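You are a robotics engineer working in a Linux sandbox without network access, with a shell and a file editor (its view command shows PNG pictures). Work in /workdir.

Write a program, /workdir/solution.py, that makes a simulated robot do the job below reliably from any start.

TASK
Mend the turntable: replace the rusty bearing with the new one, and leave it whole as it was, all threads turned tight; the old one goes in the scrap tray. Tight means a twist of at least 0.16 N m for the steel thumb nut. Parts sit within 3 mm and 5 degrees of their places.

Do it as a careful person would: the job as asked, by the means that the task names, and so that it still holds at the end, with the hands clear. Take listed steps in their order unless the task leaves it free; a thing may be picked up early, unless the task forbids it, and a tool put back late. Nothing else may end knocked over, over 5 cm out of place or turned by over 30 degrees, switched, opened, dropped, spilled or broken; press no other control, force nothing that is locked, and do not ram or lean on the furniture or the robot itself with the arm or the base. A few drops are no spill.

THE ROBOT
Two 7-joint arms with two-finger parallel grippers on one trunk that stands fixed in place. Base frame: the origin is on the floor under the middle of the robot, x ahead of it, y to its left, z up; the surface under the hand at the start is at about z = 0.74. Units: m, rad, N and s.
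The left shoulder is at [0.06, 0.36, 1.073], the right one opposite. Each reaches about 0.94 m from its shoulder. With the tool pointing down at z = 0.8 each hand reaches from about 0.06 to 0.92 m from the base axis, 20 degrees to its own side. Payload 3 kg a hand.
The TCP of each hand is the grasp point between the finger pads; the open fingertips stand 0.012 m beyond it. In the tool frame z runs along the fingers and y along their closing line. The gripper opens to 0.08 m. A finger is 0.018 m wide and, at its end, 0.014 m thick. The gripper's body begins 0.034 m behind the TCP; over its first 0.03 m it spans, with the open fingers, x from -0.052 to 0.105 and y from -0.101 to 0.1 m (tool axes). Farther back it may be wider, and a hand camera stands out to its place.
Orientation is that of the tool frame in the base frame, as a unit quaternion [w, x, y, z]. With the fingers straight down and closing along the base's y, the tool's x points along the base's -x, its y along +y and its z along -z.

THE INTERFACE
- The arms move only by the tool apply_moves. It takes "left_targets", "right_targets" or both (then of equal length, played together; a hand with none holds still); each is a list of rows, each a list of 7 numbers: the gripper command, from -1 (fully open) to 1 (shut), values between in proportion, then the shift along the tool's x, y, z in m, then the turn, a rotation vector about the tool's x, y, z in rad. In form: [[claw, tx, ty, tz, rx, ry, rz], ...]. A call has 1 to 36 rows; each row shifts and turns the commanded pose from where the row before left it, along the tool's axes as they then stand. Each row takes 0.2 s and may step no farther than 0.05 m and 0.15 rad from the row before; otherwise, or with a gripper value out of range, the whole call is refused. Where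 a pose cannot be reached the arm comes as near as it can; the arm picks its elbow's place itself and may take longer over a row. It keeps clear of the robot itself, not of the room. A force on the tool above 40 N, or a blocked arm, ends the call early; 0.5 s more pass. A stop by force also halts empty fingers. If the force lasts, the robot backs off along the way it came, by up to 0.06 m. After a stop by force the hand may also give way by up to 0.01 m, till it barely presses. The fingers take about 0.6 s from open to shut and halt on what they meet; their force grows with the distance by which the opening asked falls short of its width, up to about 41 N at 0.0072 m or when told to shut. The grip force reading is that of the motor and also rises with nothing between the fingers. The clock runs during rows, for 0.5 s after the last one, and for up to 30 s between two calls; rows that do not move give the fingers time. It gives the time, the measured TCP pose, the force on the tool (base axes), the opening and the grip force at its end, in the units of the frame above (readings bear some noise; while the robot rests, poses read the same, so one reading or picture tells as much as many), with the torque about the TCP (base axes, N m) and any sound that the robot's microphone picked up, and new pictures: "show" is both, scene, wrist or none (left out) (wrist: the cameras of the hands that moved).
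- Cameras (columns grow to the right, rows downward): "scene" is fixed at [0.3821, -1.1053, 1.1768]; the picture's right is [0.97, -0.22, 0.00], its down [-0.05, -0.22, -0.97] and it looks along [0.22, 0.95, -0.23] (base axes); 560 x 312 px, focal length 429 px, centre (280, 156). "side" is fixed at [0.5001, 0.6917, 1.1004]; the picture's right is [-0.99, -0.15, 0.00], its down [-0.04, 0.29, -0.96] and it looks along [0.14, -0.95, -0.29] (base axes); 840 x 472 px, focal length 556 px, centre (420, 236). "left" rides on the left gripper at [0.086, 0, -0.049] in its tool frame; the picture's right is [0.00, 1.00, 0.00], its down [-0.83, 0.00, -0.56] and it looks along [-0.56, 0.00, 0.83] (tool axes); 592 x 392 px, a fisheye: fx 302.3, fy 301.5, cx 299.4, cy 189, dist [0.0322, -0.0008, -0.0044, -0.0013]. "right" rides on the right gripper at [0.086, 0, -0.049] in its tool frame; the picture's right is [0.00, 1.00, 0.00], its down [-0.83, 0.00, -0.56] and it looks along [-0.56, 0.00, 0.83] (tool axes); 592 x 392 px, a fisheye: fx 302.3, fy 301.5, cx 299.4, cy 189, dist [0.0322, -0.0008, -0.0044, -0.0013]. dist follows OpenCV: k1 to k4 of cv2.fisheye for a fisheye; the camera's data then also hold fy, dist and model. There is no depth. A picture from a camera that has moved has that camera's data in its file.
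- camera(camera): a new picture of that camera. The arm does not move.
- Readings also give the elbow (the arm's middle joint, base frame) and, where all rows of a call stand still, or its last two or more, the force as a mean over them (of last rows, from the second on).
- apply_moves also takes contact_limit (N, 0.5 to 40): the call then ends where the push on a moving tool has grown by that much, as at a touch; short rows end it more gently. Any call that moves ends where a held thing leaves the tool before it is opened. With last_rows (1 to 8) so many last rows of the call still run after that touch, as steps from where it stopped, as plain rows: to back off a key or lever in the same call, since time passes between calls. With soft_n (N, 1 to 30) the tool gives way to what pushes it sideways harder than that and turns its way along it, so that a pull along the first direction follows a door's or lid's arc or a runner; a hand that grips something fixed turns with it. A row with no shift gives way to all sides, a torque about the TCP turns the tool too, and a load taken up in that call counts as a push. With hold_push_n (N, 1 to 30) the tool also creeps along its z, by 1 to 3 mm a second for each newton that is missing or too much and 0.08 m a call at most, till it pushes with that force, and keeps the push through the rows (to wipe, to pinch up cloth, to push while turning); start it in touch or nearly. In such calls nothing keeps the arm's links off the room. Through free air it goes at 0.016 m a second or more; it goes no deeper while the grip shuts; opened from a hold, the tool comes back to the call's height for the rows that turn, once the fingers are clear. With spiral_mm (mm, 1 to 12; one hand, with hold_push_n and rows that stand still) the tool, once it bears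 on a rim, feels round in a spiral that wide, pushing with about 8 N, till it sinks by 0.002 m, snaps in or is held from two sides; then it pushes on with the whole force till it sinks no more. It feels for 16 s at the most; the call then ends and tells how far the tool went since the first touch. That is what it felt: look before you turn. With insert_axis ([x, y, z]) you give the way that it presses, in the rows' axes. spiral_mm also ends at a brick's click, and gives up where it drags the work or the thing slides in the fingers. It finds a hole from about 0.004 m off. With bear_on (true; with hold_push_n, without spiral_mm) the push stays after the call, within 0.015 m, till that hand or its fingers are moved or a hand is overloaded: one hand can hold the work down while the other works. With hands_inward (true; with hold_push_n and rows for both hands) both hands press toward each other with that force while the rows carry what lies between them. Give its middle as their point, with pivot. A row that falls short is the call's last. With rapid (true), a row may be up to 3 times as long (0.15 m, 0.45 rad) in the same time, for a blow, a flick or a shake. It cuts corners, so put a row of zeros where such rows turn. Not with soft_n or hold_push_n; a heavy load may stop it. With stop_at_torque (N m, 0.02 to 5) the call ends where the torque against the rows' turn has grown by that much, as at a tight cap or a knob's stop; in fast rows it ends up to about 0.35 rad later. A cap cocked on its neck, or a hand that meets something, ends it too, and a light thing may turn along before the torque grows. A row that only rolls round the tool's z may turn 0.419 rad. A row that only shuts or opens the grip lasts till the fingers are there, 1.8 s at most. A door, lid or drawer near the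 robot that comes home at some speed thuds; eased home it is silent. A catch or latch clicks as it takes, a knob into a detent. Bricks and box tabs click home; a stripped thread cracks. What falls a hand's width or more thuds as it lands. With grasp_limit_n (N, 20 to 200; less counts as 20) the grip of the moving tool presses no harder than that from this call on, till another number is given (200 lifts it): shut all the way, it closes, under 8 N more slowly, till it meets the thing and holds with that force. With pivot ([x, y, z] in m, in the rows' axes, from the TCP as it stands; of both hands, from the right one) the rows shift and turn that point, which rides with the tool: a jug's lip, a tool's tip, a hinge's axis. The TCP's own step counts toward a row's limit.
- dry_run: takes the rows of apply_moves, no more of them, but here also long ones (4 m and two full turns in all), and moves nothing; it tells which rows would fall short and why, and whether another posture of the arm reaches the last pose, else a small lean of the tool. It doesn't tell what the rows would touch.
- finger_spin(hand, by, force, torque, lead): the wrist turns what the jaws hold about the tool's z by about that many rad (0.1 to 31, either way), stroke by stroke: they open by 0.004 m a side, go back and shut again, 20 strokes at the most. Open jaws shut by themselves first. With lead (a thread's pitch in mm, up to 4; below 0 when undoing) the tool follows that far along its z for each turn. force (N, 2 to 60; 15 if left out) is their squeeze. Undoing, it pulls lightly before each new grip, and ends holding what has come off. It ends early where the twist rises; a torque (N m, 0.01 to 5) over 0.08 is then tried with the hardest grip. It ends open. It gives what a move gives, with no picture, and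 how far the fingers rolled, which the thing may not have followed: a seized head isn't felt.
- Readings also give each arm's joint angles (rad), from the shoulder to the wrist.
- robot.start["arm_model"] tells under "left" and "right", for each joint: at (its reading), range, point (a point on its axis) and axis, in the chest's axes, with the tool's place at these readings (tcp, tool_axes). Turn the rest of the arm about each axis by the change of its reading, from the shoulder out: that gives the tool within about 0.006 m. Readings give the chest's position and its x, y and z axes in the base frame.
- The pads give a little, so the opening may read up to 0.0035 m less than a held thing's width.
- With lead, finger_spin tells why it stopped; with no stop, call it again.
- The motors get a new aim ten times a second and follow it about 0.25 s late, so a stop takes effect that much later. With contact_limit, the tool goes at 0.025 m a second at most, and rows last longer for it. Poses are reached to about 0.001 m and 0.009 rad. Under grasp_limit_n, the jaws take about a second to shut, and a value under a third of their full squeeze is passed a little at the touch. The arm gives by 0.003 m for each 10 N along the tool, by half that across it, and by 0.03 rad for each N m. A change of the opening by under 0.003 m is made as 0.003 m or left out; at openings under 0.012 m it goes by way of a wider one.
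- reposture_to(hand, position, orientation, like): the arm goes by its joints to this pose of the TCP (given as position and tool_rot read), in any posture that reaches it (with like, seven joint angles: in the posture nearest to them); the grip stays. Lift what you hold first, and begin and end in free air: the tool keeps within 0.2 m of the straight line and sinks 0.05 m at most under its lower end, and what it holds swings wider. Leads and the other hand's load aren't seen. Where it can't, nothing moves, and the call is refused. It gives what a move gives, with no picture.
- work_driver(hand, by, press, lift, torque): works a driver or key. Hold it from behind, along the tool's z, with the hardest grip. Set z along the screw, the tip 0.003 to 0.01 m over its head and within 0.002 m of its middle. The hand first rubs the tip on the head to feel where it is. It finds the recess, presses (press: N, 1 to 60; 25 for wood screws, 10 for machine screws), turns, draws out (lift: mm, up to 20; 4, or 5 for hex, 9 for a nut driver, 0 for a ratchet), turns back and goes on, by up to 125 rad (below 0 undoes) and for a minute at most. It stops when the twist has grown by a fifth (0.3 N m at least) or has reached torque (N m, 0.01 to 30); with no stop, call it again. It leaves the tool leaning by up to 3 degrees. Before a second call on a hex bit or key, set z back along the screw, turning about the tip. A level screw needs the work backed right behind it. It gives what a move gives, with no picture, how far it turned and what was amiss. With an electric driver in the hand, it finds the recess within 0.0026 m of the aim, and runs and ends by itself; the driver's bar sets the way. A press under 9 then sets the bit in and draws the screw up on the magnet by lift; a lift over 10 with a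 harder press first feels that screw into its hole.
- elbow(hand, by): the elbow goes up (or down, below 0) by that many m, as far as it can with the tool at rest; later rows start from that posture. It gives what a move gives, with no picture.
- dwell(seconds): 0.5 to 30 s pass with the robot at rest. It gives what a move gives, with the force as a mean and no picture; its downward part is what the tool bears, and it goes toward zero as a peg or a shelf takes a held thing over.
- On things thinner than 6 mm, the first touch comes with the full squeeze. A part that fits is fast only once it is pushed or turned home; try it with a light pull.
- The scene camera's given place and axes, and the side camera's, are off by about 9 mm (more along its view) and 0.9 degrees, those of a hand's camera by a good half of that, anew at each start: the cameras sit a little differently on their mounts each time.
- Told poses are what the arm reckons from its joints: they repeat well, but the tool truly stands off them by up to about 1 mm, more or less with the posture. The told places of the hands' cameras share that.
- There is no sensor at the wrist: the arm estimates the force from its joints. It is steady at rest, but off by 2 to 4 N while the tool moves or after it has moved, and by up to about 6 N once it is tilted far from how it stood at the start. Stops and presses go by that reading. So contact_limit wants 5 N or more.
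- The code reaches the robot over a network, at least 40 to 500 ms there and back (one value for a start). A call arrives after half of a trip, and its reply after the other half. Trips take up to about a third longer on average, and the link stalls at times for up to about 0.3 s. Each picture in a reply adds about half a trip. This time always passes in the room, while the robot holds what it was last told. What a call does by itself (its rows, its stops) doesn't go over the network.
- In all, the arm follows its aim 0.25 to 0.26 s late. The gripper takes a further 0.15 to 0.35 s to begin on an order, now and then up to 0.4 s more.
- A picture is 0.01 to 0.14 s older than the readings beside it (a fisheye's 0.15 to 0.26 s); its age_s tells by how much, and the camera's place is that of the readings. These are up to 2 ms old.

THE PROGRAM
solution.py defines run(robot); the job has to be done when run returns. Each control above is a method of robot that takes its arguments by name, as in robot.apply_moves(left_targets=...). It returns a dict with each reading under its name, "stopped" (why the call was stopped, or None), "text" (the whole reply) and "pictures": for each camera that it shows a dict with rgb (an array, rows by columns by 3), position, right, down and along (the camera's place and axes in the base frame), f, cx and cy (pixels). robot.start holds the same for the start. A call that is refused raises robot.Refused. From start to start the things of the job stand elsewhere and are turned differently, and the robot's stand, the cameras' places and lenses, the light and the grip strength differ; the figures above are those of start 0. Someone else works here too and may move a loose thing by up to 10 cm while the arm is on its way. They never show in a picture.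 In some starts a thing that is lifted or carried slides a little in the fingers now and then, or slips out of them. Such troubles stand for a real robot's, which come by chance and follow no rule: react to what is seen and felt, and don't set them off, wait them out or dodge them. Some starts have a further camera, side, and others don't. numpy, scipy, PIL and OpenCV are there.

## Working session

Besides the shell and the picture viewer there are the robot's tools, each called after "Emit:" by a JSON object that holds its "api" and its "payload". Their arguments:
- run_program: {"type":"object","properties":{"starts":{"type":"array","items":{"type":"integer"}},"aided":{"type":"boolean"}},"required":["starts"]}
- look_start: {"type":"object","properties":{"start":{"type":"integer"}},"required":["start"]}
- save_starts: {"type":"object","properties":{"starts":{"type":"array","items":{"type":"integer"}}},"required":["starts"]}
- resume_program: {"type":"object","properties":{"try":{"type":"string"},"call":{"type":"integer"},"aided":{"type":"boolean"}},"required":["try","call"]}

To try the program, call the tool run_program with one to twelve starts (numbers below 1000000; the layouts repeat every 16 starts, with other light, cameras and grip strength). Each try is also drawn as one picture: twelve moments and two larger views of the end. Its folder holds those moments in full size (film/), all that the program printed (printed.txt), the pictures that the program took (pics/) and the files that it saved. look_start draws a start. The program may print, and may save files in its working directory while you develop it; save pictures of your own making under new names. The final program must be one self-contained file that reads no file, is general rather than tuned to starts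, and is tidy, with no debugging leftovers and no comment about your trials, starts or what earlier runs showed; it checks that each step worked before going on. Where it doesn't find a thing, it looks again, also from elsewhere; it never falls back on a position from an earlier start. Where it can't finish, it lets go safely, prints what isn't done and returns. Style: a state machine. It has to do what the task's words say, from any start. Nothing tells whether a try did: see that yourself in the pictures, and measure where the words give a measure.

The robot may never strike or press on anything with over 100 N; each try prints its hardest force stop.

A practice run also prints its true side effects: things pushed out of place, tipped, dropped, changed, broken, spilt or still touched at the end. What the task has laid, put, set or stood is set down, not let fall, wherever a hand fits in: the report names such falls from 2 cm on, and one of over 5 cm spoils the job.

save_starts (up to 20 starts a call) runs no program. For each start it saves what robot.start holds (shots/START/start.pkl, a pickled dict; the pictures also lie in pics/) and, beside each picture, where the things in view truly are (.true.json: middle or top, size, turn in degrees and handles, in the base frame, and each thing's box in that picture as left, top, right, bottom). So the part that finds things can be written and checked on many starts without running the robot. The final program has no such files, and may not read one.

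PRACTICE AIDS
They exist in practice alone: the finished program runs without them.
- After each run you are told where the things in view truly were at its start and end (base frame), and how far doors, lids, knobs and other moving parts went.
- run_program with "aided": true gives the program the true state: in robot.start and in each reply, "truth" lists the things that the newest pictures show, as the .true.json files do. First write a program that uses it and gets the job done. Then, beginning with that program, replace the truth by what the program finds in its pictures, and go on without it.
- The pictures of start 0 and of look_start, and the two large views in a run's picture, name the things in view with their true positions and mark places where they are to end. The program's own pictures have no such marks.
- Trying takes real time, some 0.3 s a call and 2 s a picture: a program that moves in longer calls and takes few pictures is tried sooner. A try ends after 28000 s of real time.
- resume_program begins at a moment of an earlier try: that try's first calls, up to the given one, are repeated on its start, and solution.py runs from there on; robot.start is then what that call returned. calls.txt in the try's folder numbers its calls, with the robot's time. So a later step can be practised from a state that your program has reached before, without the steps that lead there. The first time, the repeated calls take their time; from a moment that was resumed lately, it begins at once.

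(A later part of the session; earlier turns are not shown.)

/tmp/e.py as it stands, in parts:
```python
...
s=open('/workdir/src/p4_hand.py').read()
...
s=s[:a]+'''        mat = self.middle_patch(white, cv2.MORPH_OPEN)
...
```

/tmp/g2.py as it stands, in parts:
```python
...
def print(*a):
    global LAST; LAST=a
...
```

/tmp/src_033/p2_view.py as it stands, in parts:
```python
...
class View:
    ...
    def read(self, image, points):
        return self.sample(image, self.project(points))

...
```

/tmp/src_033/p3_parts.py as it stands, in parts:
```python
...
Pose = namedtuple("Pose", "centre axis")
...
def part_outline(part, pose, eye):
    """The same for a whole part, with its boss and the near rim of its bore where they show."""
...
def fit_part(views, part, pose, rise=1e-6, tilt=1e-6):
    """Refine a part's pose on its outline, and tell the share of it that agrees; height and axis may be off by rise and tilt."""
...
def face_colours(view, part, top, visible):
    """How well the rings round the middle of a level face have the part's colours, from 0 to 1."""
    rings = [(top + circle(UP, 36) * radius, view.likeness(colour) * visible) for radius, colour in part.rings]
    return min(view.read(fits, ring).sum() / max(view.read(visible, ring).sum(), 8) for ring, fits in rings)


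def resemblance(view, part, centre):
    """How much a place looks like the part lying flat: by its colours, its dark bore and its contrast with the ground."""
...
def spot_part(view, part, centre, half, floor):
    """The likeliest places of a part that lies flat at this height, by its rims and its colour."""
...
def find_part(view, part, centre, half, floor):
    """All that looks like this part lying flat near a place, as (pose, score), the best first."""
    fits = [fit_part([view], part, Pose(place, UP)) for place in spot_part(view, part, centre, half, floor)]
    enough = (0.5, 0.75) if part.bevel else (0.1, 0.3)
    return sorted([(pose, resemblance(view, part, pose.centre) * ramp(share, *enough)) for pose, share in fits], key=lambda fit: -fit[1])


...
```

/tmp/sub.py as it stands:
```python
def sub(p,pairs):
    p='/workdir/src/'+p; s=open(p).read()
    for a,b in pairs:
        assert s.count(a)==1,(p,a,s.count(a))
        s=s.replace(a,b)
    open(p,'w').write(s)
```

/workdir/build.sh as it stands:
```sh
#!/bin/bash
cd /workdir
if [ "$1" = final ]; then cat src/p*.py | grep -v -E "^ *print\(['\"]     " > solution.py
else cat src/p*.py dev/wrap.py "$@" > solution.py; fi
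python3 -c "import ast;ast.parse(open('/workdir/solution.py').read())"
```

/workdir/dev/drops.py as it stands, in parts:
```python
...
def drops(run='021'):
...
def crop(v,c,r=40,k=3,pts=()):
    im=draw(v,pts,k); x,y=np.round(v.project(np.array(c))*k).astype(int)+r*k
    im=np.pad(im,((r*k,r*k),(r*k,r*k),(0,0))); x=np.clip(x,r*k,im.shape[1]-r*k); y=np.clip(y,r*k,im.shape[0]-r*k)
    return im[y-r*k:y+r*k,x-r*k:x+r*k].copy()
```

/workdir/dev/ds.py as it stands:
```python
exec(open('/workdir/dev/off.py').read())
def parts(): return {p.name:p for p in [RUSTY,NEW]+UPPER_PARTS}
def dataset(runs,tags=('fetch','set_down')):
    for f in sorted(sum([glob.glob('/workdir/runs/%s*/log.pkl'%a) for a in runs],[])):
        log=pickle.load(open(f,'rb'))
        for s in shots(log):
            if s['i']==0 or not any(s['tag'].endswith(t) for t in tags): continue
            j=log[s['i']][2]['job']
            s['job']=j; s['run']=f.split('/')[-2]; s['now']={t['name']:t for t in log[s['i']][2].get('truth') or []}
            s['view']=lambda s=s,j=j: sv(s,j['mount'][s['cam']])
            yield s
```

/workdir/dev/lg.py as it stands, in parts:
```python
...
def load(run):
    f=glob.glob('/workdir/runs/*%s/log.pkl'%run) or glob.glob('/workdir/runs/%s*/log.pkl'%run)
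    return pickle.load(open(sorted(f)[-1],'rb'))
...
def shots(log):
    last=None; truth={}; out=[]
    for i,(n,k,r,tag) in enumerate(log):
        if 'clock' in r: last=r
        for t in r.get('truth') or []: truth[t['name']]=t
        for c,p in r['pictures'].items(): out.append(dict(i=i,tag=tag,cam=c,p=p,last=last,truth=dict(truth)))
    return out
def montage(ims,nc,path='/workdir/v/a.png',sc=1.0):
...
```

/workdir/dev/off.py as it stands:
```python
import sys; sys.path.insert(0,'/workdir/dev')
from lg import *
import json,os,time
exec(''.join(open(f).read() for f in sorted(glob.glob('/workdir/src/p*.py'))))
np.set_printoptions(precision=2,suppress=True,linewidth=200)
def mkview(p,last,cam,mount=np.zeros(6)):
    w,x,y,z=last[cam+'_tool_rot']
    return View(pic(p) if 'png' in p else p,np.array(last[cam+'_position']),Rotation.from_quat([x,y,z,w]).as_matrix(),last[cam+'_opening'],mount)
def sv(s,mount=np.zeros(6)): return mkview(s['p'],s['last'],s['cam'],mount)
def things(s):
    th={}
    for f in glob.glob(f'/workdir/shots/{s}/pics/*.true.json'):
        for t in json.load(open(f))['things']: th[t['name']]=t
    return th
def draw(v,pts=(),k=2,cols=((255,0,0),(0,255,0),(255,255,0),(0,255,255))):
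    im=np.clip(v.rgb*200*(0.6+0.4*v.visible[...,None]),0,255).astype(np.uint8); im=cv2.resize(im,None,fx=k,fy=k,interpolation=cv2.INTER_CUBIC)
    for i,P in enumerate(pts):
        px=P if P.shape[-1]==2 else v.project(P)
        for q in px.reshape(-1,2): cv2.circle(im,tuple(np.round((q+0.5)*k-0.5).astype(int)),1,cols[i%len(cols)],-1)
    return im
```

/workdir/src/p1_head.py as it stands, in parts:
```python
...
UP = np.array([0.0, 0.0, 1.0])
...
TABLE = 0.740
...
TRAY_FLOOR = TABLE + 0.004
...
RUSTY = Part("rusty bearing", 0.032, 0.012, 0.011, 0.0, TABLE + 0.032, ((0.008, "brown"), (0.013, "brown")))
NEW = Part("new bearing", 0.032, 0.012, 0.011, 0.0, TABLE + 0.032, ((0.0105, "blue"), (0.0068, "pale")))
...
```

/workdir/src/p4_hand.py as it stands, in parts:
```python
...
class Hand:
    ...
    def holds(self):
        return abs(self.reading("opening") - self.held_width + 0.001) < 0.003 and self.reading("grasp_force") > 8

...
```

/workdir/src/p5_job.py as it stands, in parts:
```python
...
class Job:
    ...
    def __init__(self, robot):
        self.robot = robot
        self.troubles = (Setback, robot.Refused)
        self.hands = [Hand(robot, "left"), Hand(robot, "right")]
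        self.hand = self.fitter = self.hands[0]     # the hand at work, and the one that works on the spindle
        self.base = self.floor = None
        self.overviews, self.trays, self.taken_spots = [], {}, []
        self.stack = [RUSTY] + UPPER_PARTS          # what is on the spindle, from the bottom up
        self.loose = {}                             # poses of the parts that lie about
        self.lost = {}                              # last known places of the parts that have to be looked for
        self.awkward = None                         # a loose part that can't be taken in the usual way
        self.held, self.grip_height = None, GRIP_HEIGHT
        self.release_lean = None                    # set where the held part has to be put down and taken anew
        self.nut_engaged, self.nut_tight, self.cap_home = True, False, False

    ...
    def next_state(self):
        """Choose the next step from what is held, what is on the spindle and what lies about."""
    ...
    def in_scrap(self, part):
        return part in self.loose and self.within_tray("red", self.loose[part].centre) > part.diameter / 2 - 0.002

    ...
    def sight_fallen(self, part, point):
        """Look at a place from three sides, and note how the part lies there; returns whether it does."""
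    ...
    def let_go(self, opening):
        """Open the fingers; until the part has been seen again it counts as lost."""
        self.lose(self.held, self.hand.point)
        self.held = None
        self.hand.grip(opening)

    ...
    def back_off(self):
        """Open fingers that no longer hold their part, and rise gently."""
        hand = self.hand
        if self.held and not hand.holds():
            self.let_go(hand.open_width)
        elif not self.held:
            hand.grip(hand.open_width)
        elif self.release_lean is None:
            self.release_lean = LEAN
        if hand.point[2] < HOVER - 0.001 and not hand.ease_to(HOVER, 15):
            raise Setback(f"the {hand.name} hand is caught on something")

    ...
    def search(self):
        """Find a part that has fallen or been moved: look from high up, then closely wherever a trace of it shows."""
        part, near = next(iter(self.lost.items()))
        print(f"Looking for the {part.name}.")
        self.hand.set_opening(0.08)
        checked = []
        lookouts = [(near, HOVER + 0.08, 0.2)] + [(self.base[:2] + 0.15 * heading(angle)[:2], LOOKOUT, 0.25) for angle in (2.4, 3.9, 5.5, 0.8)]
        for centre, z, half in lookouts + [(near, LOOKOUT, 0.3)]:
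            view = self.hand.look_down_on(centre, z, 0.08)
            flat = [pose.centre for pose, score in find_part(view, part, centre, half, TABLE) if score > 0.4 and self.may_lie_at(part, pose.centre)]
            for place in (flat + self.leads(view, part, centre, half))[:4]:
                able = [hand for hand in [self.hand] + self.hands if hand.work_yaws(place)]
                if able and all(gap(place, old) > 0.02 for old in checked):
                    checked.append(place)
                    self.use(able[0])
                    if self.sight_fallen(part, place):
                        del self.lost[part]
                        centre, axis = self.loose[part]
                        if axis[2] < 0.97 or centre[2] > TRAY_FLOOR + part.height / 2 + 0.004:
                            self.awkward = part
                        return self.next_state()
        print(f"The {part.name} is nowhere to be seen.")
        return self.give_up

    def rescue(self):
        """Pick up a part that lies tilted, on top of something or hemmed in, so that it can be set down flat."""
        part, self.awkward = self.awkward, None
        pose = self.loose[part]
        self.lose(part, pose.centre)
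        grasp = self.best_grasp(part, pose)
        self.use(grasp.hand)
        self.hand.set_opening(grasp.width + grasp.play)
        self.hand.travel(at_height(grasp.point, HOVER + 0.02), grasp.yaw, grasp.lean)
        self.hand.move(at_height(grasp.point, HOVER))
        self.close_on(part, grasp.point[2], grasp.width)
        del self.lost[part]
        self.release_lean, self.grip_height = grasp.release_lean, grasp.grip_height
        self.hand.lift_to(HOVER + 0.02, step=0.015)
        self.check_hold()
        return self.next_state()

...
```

```bash
cd /workdir && python3 - <<'E'
exec(open('/tmp/sub.py').read())
sub('p5_job.py',[
("""        self.awkward = None                         # a loose part that can't be taken in the usual way
""","""        self.awkward = None                         # a loose part that can't be taken in the usual way
        self.slipped = None                         # the part that has just left the fingers unasked
"""),
("""        if self.held and not hand.holds():
            self.let_go(hand.open_width)
""","""        if self.held and not hand.holds():
            self.slipped = self.held
            self.let_go(hand.open_width)
"""),
("""                    if self.sight_fallen(part, place):
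                        del self.lost[part]
                        centre, axis = self.loose[part]
                        if axis[2] < 0.97 or centre[2] > TRAY_FLOOR + part.height / 2 + 0.004:
                            self.awkward = part
                        return self.next_state()
""","""                    if self.sight_fallen(part, place):
                        del self.lost[part]
                        centre, axis = self.loose[part]
                        lies_flat = axis[2] > 0.97 and centre[2] < TRAY_FLOOR + part.height / 2 + 0.004
                        fell_into_scrap = self.slipped is RUSTY and self.in_scrap(RUSTY)
                        self.awkward, self.slipped = part if fell_into_scrap or not lies_flat else None, None
                        return self.next_state()
"""),
('''"""Pick up a part that lies tilted, on top of something or hemmed in, so that it can be set down flat."""''',
 '''"""Pick up a part that lies tilted, hemmed in or wherever it should not, so that it can be set down flat."""'''),
])
E
grep -n "seen" runs/033_start132/notes.txt runs/030_start206/notes.txt; cat /tmp/f1.py; cat dev/lg.py; cat runs/033_start130/notes.txt | cut -c1-200
```

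```text
runs/033_start132/notes.txt:2:     seen red dust cap 0.4
runs/030_start206/notes.txt:10:     seen new bearing 0.51
exec(open('/workdir/dev/drops.py').read())
def rebuild(run,i):
    log=load(run); j=log[i][2]['job']; P=parts()
    class R: start=log[0][2]; Refused=Exception
    job=Job(R); job.base=j['base']; job.trays=j['trays']; job.stack=[P[n] for n in j['stack']]
    V=[sv(s,j['mount'][s['cam']]) for s in shots(log) if s['i'] and s['tag'].startswith('survey') and ('calibrate' in s['tag'] or 'find_base' not in s['tag'])]
    st=job.stack; job.stack=[RUSTY]+UPPER_PARTS
    job.floor=Floor(V,job.base,job.blocks()); job.stack=st
    job.loose={P[n]:Pose(*v) for n,v in j['loose'].items()}; job.fitter=job.hand=job.nearest(job.base); job.held=j['held'] and P[j['held']]
    return job,log
if __name__=='__main__' and len(sys.argv)>1:
  ims=[]
  for run,i in (('033_start125',167),('033_start126',209)):
    job,log=rebuild(run,i); part=job.held; F=job.floor
    im=np.dstack([F.on_mat>0,F.on_table>0,F.off_clutter>0]).astype(np.uint8)*90
    G=at_height(job.base,0)*0+F.grid; 
    for b in job.blocks(): im[block_distance(b,G)<0]=255
    room=np.min([block_distance(b,G) for b in job.blocks()]+[F.on_mat],axis=0)
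    for a in range(0,len(G),3):
        for b in range(0,len(G),3):
            p=at_height(G[a,b],TABLE+GRIP_HEIGHT)
            if F.on_table[a,b]<0.02: continue
            ok=job.hand.work_yaws(p,0.03); ok2=job.hand.work_yaws(p,0.015)
            if room[a,b]>part.diameter/2+0.028: im[a,b]=(255,0,0)
            if ok2 and room[a,b]>part.diameter/2+0.005:
                r=job.approach(job.hand,p,jaws_for(part),part,WORK_ANGLES)[1]
                if r>0.004: im[a:a+2,b:b+2]=(0,255,0) if r==ROOM and ok else (255,255,0)
    ims.append(cv2.resize(im[::-1,::-1],None,fx=3,fy=3,interpolation=cv2.INTER_NEAREST))
  cv2.imwrite('/workdir/v/a.png',np.hstack(ims)[:,:,::-1])
import sys,pickle,cv2,numpy as np,glob
def load(run):
    f=glob.glob('/workdir/runs/*%s/log.pkl'%run) or glob.glob('/workdir/runs/%s*/log.pkl'%run)
    return pickle.load(open(sorted(f)[-1],'rb'))
def pic(p):
    q={k:(np.array(v) if isinstance(v,list) else v) for k,v in p.items() if k!='png'}
    q['rgb']=cv2.imdecode(p['png'],1)[:,:,::-1].copy(); return q
def shots(log):
    last=None; truth={}; out=[]
    for i,(n,k,r,tag) in enumerate(log):
        if 'clock' in r: last=r
        for t in r.get('truth') or []: truth[t['name']]=t
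        for c,p in r['pictures'].items(): out.append(dict(i=i,tag=tag,cam=c,p=p,last=last,truth=dict(truth)))
    return out
def montage(ims,nc,path='/workdir/v/a.png',sc=1.0):
    h=max(i.shape[0] for i in ims); w=max(i.shape[1] for i in ims); o=[]
    for i in ims:
        if i.ndim==2: i=np.dstack([i]*3)
        z=np.zeros((h,w,3),np.uint8); z[:i.shape[0],:i.shape[1]]=i; o.append(z)
    while len(o)%nc: o.append(0*o[0])
    m=np.vstack([np.hstack(o[i:i+nc]) for i in range(0,len(o),nc)])
    if sc!=1: m=cv2.resize(m,None,fx=sc,fy=sc,interpolation=cv2.INTER_AREA if sc<1 else cv2.INTER_CUBIC)
    cv2.imwrite(path,m[:,:,::-1])
def label(im,t):
    im=np.ascontiguousarray(im); cv2.putText(im,t,(6,18),0,0.55,(0,0,0),3); cv2.putText(im,t,(6,18),0,0.55,(255,255,0),1); return im
if __name__=='__main__':
    S=shots(load(sys.argv[1])); sc=float(sys.argv[2]); nc=int(sys.argv[3]); ims=[]
    for t in sys.argv[4:]:
        for s in S:
            if (t.isdigit() and s['i']==int(t)) or (not t.isdigit() and s['tag'].startswith(t)): ims.append(label(pic(s['p'])['rgb'],'%d %s'%(s['i'],s['tag'])))
    montage(ims,nc,sc=sc)
       #26 t=47 take_off/ease_to/feel_to/lift_to/move/play/play ['heard: pop']
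       #89 t=173 park/set_down/travel/move/play/play ['heard: thud']
#91 t=175 Setback in 'park': induced drop of steel thumb nut at [0.637 0.018 0.892]
#92 t=177 Looking for the steel thumb nut.
     fallen steel thumb nut [0.672 0.026 0.749] 4 0.72
        truly [0.672, 0.026, 0.747] 0
       #162 t=308 scrap/set_down/move/play/play ['heard: thud']
#164 t=310 Setback in 'scrap': induced drop of rusty bearing at [ 0.672 -0.106  0.81 ]
#166 t=315 Looking for the rusty bearing.
     fallen rusty bearing [ 0.671 -0.107  0.752] 1 0.76
        truly [0.671, -0.107, 0.75] 0
     room new bearing left 4.2
     held new bearing [-1.1  0.5  0.4] 0.75
     held black index disc [-0.1 -0.1 -0.8] 0.56
     held brass sleeve [-1.4  0.1 -1.7] 0.65
     held white platter [ 0.2  0.2 -1.3] 0.87
     held blue collar [ 0.2  0.  -0.8] 0.66
     room steel thumb nut left 4.9
     held steel thumb nut [ 0.3  0.3 -0.6] 0.82
     twist 0.0 [0. 0.]
     twist 0.0 [0.   0.   0.25 0.31 0.23 0.4  0.49 0.37]
#324 t=590 The nut has taken 0.40 N m and is down tight.
     held red dust cap [-0.5 -0.1 -0.2] 0.71
       #341 t=614 fit/push_down/play/play ['heard: snap']
     cap heard: snap
#348 t=628 The turntable is mended.
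```

```bash
cd /workdir && head -8 runs/033_start132/notes.txt | cut -c1-200; sed -n 6,14p runs/030_start206/notes.txt | cut -c1-200; cat dev/drops.py | head -30; python3 - <<'E'
import sys; sys.path.insert(0,'/workdir/dev')
from lg import *
for run in ('033_start132','030_start206'):
    log=load(run)
    print([(s['i'],s['tag']) for s in shots(log)][8:40])
E
```

```text
       #26 t=42 take_off/ease_to/feel_to/lift_to/move/play/play ['heard: pop']
     seen red dust cap 0.4
#32 t=50 Looking for the red dust cap.
     fallen red dust cap [0.675 0.091 0.749] 1 0.91
        truly [0.678, 0.092, 0.748] 0
     room new bearing left 4.2
     held new bearing [-0.4  0.   1. ] 0.67
     held black index disc [ 0.3 -0.3  0.2] 0.45
#217 t=454 Setback in 'fetch': the held part slipped out of the fingers
#219 t=457 Looking for the new bearing.
     fallen new bearing [0.769 0.13  0.752] 2 0.86
     room new bearing left 2.9
     seen new bearing 0.51
     held new bearing [-0.3 -0.7 -0.4] 0.65
     held black index disc [ 0.5 -0.9 -0.2] 0.46
     held brass sleeve [-0.5 -1.   0. ] 0.63
     held white platter [ 0.8 -0.6 -0.8] 0.8
exec(open('/workdir/dev/ds.py').read())
import re
def drops(run='021'):
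    P=parts()
    for f in sorted(glob.glob('/workdir/runs/%s*/log.pkl'%run)):
        log=pickle.load(open(f,'rb')); S=[s for s in shots(log) if s['i']]
        for k,s in enumerate(S):
            if log[s['i']-2][0]=='dwell' or log[s['i']-3][0]=='dwell' and log[s['i']-1][0]!='camera' and log[s['i']-2][0]!='camera':
                grp=[s]
                for t in S[k+1:k+5]:
                    if t['tag'].startswith('park'): grp.append(t)
                    else: break
                held=[log[i][2]['job']['held'] for i in range(s['i']-8,s['i']) if log[i][2].get('job',{}).get('held')]
                if len(grp)<5 or not held: continue
                j=log[s['i']][2]['job']; name=held[-1]; t=grp[-1]['truth'][name]
                if t['centre'][2]<0.7: continue
                yield dict(run=f.split('/')[-2],i=s['i'],part=P[name],truth=t,all=grp[-1]['truth'],job=j,shots=grp,views=lambda grp=grp,j=j:[sv(g,j['mount'][g['cam']]) for g in grp])
def crop(v,c,r=40,k=3,pts=()):
    im=draw(v,pts,k); x,y=np.round(v.project(np.array(c))*k).astype(int)+r*k
    im=np.pad(im,((r*k,r*k),(r*k,r*k),(0,0))); x=np.clip(x,r*k,im.shape[1]-r*k); y=np.clip(y,r*k,im.shape[0]-r*k)
    return im[y-r*k:y+r*k,x-r*k:x+r*k].copy()
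[(13, 'survey/use/calibrate'), (15, 'survey/use/calibrate'), (18, 'survey/look_down_on'), (20, 'survey/look_down_on'), (22, 'take_off/tops_stack/hover'), (32, 'park/set_down'), (35, 'search/look_down_on'), (37, 'search/sight_fallen/sight_fallen/look_down_on'), (39, 'search/sight_fallen/sight_fallen/look_down_on'), (41, 'search/sight_fallen/sight_fallen/look_down_on'), (43, 'unscrew/come_round_nut/hover'), (45, 'unscrew/come_round_nut'), (47, 'unscrew/come_round_nut'), (92, 'take_off/tops_stack/hover'), (102, 'park/set_down'), (105, 'take_off/tops_stack/hover'), (115, 'park/set_down'), (118, 'take_off/tops_stack/hover'), (128, 'park/set_down'), (131, 'take_off/tops_stack/hover'), (141, 'park/set_down'), (144, 'take_off/tops_stack/hover'), (154, 'park/set_down'), (157, 'take_off/tops_stack/hover'), (163, 'scrap'), (169, 'scrap/set_down'), (172, 'fetch'), (174, 'fetch'), (180, 'fit/hover'), (186, 'check_stack/tops_stack/hover'), (188, 'fetch'), (190, 'fetch')]
[(16, 'survey/use/calibrate'), (18, 'survey/use/calibrate'), (21, 'survey/look_down_on'), (23, 'survey/look_down_on'), (25, 'take_off/tops_stack/hover'), (35, 'park/set_down'), (38, 'unscrew/come_round_nut/hover'), (40, 'unscrew/come_round_nut'), (42, 'unscrew/come_round_nut'), (119, 'take_off/tops_stack/hover'), (127, 'check_stack/tops_stack/hover'), (129, 'take_off/tops_stack/hover'), (141, 'park/set_down'), (144, 'take_off/tops_stack/hover'), (154, 'park/set_down'), (157, 'take_off/tops_stack/hover'), (167, 'park/set_down'), (170, 'take_off/tops_stack/hover'), (180, 'park/set_down'), (183, 'take_off/tops_stack/hover'), (193, 'park/set_down'), (196, 'take_off/tops_stack/hover'), (202, 'scrap'), (208, 'scrap/set_down'), (211, 'fetch'), (213, 'fetch'), (221, 'search/look_down_on'), (223, 'search/sight_fallen/look_down_on'),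 (225, 'search/sight_fallen/look_down_on'), (227, 'search/sight_fallen/look_down_on'), (230, 'fetch/use/calibrate/find_base/look_down_on'), (232, 'fetch/use/calibrate/look_down_on')]
```

```bash
cd /workdir && cat dev/ds.py | head -40; cat > /tmp/g1.py <<'E'
exec(open('/workdir/dev/drops.py').read())
P=parts(); ims=[]
for run,name,idx in (('033_start132','red dust cap',[32]),('030_start206','new bearing',None)):
    log=load(run); S=shots(log)
    if idx is None: idx=[s['i'] for s in S if s['tag']=='fetch' and 230<s['i']<270]
    for s in S:
        if s['i'] in idx:
            j=log[s['i']][2]['job']; v=sv(s,j['mount'][s['cam']]); t=s['truth'][name]; c=np.array(t['centre']); part=P[name]
            fl=c[2]-part.height/2
            fits=[fit_part([v],part,Pose(p,UP)) for p in spot_part(v,part,c,0.015,fl)]
            print(run,s['i'],[( (1e3*(p.centre-c)).round(1),round(sh,2),round(resemblance(v,part,p.centre),2),round(face_colours(v,part,p.centre+UP*part.height/2,v.visible),2)) for p,sh in fits])
            ims.append(pic(s['p'])['rgb'])
montage(ims,3)
E
python3 /tmp/g1.py
```

```text
exec(open('/workdir/dev/off.py').read())
def parts(): return {p.name:p for p in [RUSTY,NEW]+UPPER_PARTS}
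def dataset(runs,tags=('fetch','set_down')):
    for f in sorted(sum([glob.glob('/workdir/runs/%s*/log.pkl'%a) for a in runs],[])):
        log=pickle.load(open(f,'rb'))
        for s in shots(log):
            if s['i']==0 or not any(s['tag'].endswith(t) for t in tags): continue
            j=log[s['i']][2]['job']
            s['job']=j; s['run']=f.split('/')[-2]; s['now']={t['name']:t for t in log[s['i']][2].get('truth') or []}
            s['view']=lambda s=s,j=j: sv(s,j['mount'][s['cam']])
            yield s
033_start132 32 [(array([-3.4, -0.3, -0. ]), 0.72, 1.0, np.float32(1.0))]
030_start206 241 [(array([ 0.3,  0.6, -0. ]), 0.97, 1.0, np.float32(1.0))]
030_start206 243 [(array([0. , 0.2, 0. ]), 0.77, 1.0, np.float32(1.0))]
030_start206 257 [(array([ 0.9,  0.4, -0. ]), 0.5, 1.0, np.float32(1.0))]
030_start206 259 [(array([3.8, 0.6, 0. ]), 0.36, 0.5, np.float32(0.5)), (array([ 0.3,  0.4, -0. ]), 0.42, 1.0, np.float32(1.0)), (array([-1.1,  3.6,  0. ]), 0.33, 0.35, np.float32(0.43)), (array([-3.6, -0.2, -0. ]), 0.17, 0.32, np.float32(0.41))]
```

View /workdir/v/a.png

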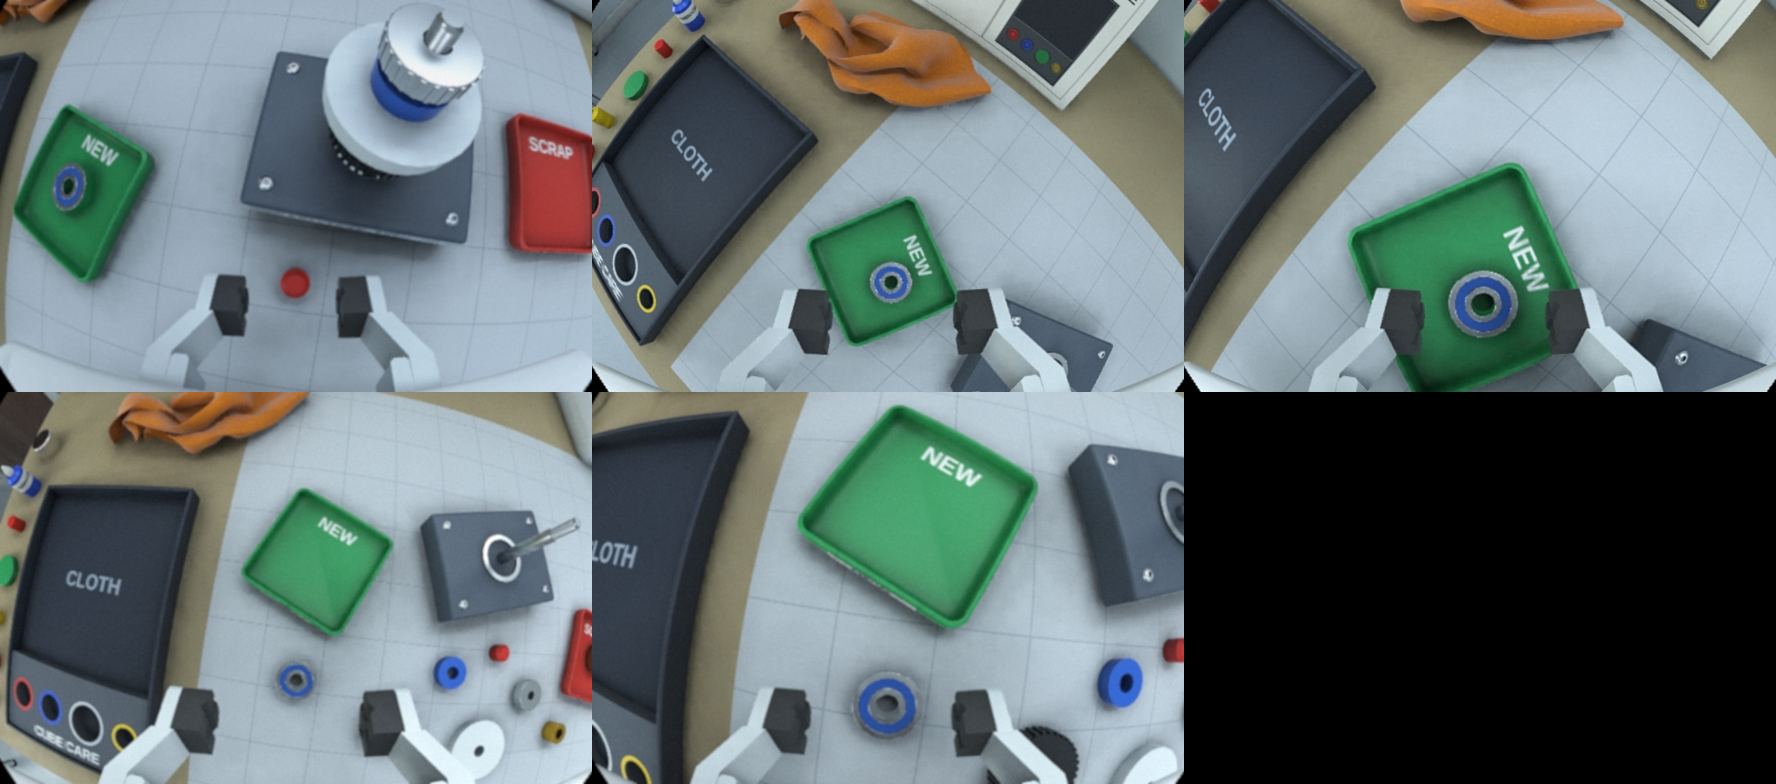

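```bash
cd /workdir && cat > /tmp/g2.py <<'E'
exec(open('/workdir/dev/drops.py').read())
P=parts()
for f in sorted(glob.glob('/workdir/runs/03[0-3]*/log.pkl')):
    log=pickle.load(open(f,'rb')); S=shots(log); out=[]
    for s in S:
        if s['i'] and s['tag'].endswith('tops_stack/hover'):
            j=log[s['i']+1][2]['job']; now={t['name']:t for t in log[s['i']][2].get('truth') or []}
            b=[t for n,t in now.items() if 'base' in n or 'turntable' in n]
            if b: out.append((j['base'][:2]-np.array(b[0].get('centre',b[0].get('top')))[:2])*1e3)
    e=[]
    for s in S:
        if s['i'] and s['tag']=='fetch':
            j=log[s['i']+1][2]['job']; now={t['name']:t for t in log[s['i']][2].get('truth') or []}
            for n,v in j['loose'].items():
                if n in now and np.linalg.norm(v[0][:2]-j['point'][s['cam']][:2])<0.004: e.append((v[0][:2]-np.array(now[n]['centre'])[:2])*1e3)
    print(f.split('/')[-2],np.median(out,axis=0).round(1) if out else None,np.median(e,axis=0).round(1) if e else None, np.abs(e).max().round(1) if e else None)
E
python3 /tmp/g2.py; python3 - <<'E'
import sys; sys.path.insert(0,'/workdir/dev')
from lg import *
log=load('033_start132')
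for i in range(26,43):
    n,k,r,tag=log[i]
    t=[x['centre'] for x in r.get('truth') or [] if x['name']=='red dust cap']
    print(i,tag,t,[np.round(r[h+'_position'],4) for h in ('left',) if h+'_position' in r], r.get('left_opening'))
E
```

```text
030_start204 [-0.8 -0.3] [-0.6 -0.4] 1.9
030_start206 [1.  0.6] [0.5 0.5] 1.3
030_start211 [-0.9 -0.7] [-0.1 -0.3] 88.3
033_start124 [ 0.3 -0.5] [ 0.2 -0.4] 1.4
033_start125 [-0.5  0.3] None None
033_start126 [-0.7  0.4] None None
033_start127 [-0.2 -0.3] [-0.3 -0.3] 0.9
033_start128 [0.5 0.1] [ 1. -0.] 1.7
033_start129 [-0.2  1.1] [-0.8  0.5] 1.6
033_start130 [-0.5  0.2] [-0.2 -0.4] 1.0
033_start131 [-1.4 -0.8] [-1.2 -0.6] 1.8
033_start132 [-2.1 -1.4] [-3.1 -0.9] 3.9
033_start133 [-1.5  2. ] [-1.2  1.6] 2.2
033_start134 [-1.4 -2.9] [-1.5 -2.2] 2.6
033_start135 [-1.1  0. ] [-0.9  0.1] 67.9
26 take_off/ease_to/feel_to/lift_to/move/play/play [[0.756, 0.064, 0.88]] [array([0.7544, 0.0621, 0.8915])] 0.0149
27 park/set_down/travel/move/play/play [[0.677, 0.093, 0.88]] [array([0.6743, 0.0928, 0.8916])] 0.0149
28 park/set_down/move/play/play [[0.678, 0.092, 0.768]] [array([0.6746, 0.0918, 0.7793])] 0.0149
29 park/set_down/lift_to/move/play/play [[0.678, 0.092, 0.748]] [array([0.6746, 0.0923, 0.7598])] 0.0149
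30 park/set_down/let_go/grip/play/play [[0.678, 0.092, 0.748]] [array([0.6747, 0.0924, 0.7597])] 0.0338
31 park/set_down/lift_to/move/play/play [[0.678, 0.092, 0.748]] [array([0.6739, 0.0927, 0.8089])] 0.0338
32 park/set_down [[0.678, 0.092, 0.748]] [] None
33 search/look_down_on/travel/lift_to/move/play/play [[0.678, 0.092, 0.748]] [array([0.6743, 0.0928, 0.8915])] 0.0797
34 search/look_down_on/travel/move/play/play [[0.678, 0.092, 0.748]] [array([0.6099, 0.0447, 0.9726])] 0.0797
35 search/look_down_on [[0.678, 0.092, 0.748]] [] None
36 search/sight_fallen/sight_fallen/look_down_on/travel/move/play/play [[0.678, 0.092, 0.748]] [array([0.5339, 0.0978, 0.8923])] 0.0797
37 search/sight_fallen/sight_fallen/look_down_on [[0.678, 0.092, 0.748]] [] None
38 search/sight_fallen/sight_fallen/look_down_on/travel/move/play/play [[0.678, 0.092, 0.748]] [array([ 0.6399, -0.0468,  0.8921])] 0.0797
39 search/sight_fallen/sight_fallen/look_down_on [[0.678, 0.092, 0.748]] [] None
40 search/sight_fallen/sight_fallen/look_down_on/travel/move/play/play [[0.678, 0.092, 0.748]] [array([0.6765, 0.0918, 0.8922])] 0.0797
41 search/sight_fallen/sight_fallen/look_down_on [[0.678, 0.092, 0.748]] [] None
42 unscrew/come_round_nut/hover/travel/move/play/play [[0.678, 0.092, 0.748]] [array([0.7538, 0.0629, 0.8963])] 0.0797
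```

```bash
cd /workdir && cat > /tmp/g3.py <<'E'
exec(open('/workdir/dev/drops.py').read())
P=parts()
log=load('030_start206'); S=shots(log); part=NEW
for s in S:
    if s['i'] in (257,259):
        j=log[s['i']][2]['job']; v=sv(s,j['mount'][s['cam']]); c=np.array(s['truth'][part.name]['centre'])
        near=log[257][2]['job']['loose'][part.name][0]
        print(s['i'],'after',(1e3*(log[s['i']+1][2]['job']['loose'][part.name][0]-c)).round(1))
        for half in (0.015,0.008):
            sp=spot_part(v,part,near,half,TABLE); print((1e3*(sp-c)).round(1).tolist())
            print([((1e3*(p.centre-c)).round(1),round(sc,2)) for p,sc in find_part(v,part,near,half,TABLE)])
        im=crop(v,c,45,6,[part_outline(part,Pose(c,UP),v.origin)[0]])
montage([im,crop(v,c,45,6)],2)
E
python3 /tmp/g3.py
```

```text
257 after [0.8 0.3 0. ]
[[1.6, 0.5, 0.0]]
[(array([0.8, 0.3, 0. ]), np.float64(1.0))]
[[1.6, 0.5, 0.0]]
[(array([0.8, 0.3, 0. ]), np.float64(1.0))]
259 after [0.3 0.4 0. ]
[[3.8, 0.5, 0.0], [0.8, -0.0, 0.0], [-0.7, 3.5, 0.0], [-2.3, -0.6, 0.0]]
[(array([ 0.3,  0.4, -0. ]), np.float64(1.0)), (array([3.8, 0.6, 0. ]), np.float64(0.49)), (array([-0.9,  3.6,  0. ]), np.float64(0.38)), (array([-2.6, -0.8,  0. ]), np.float64(0.18))]
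[[3.8, 0.5, 0.0], [0.8, -0.0, 0.0], [-0.7, 3.5, 0.0], [-2.3, -0.6, 0.0]]
[(array([ 0.3,  0.4, -0. ]), np.float64(1.0)), (array([3.8, 0.6, 0. ]), np.float64(0.49)), (array([-0.9,  3.6,  0. ]), np.float64(0.38)), (array([-2.6, -0.8,  0. ]), np.float64(0.18))]
```

View /workdir/v/a.png

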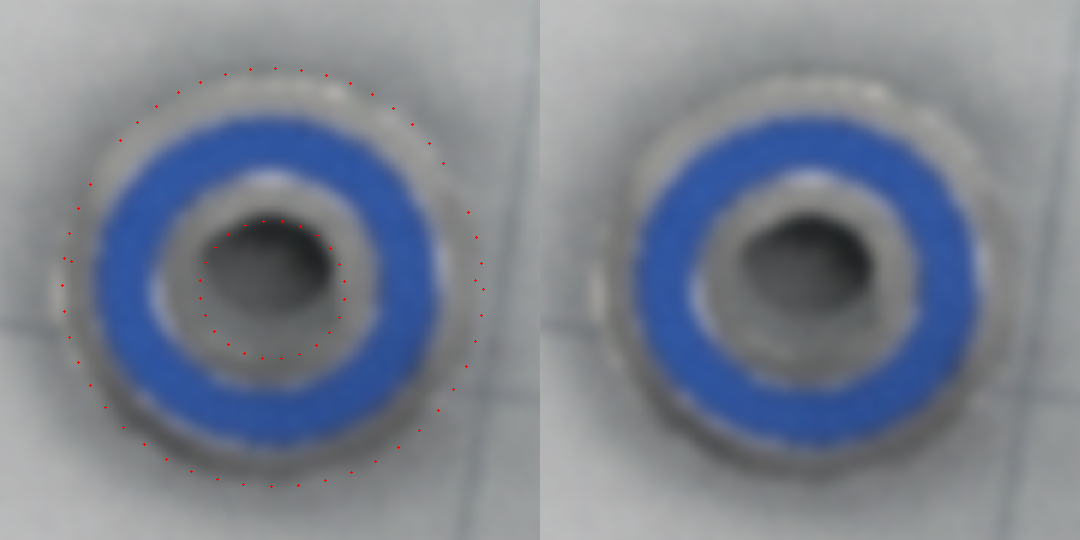

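```bash
cd /workdir && sed -e 's/rng.random()<CHANCE.get(part.name,CHANCE\[.else.\])/rng.random()<(0.3 if part is RUSTY and gap(hand.point,job.trays["red"])<0.02 else CHANCE.get(part.name,CHANCE["else"]))/' -e 's/^SEED=3/SEED=11/' dev/e12.py > dev/e13.py && diff dev/e12.py dev/e13.py; ./build.sh dev/e13.py
```

```text
10c10
<             if part is not None and moving and job.release_lean is None and count[part]<1 and count['all']<MAXDROPS and rng.random()<CHANCE.get(part.name,CHANCE['else']):
---
>             if part is not None and moving and job.release_lean is None and count[part]<1 and count['all']<MAXDROPS and rng.random()<(0.3 if part is RUSTY and gap(hand.point,job.trays["red"])<0.02 else CHANCE.get(part.name,CHANCE["else"])):
25c25
< SEED=3; MAXDROPS=2; MAXCALLS=760; CHANCE={'steel thumb nut':0.3,'red dust cap':0.15,'else':0.035}
---
> SEED=11; MAXDROPS=2; MAXCALLS=760; CHANCE={'steel thumb nut':0.3,'red dust cap':0.15,'else':0.035}
```

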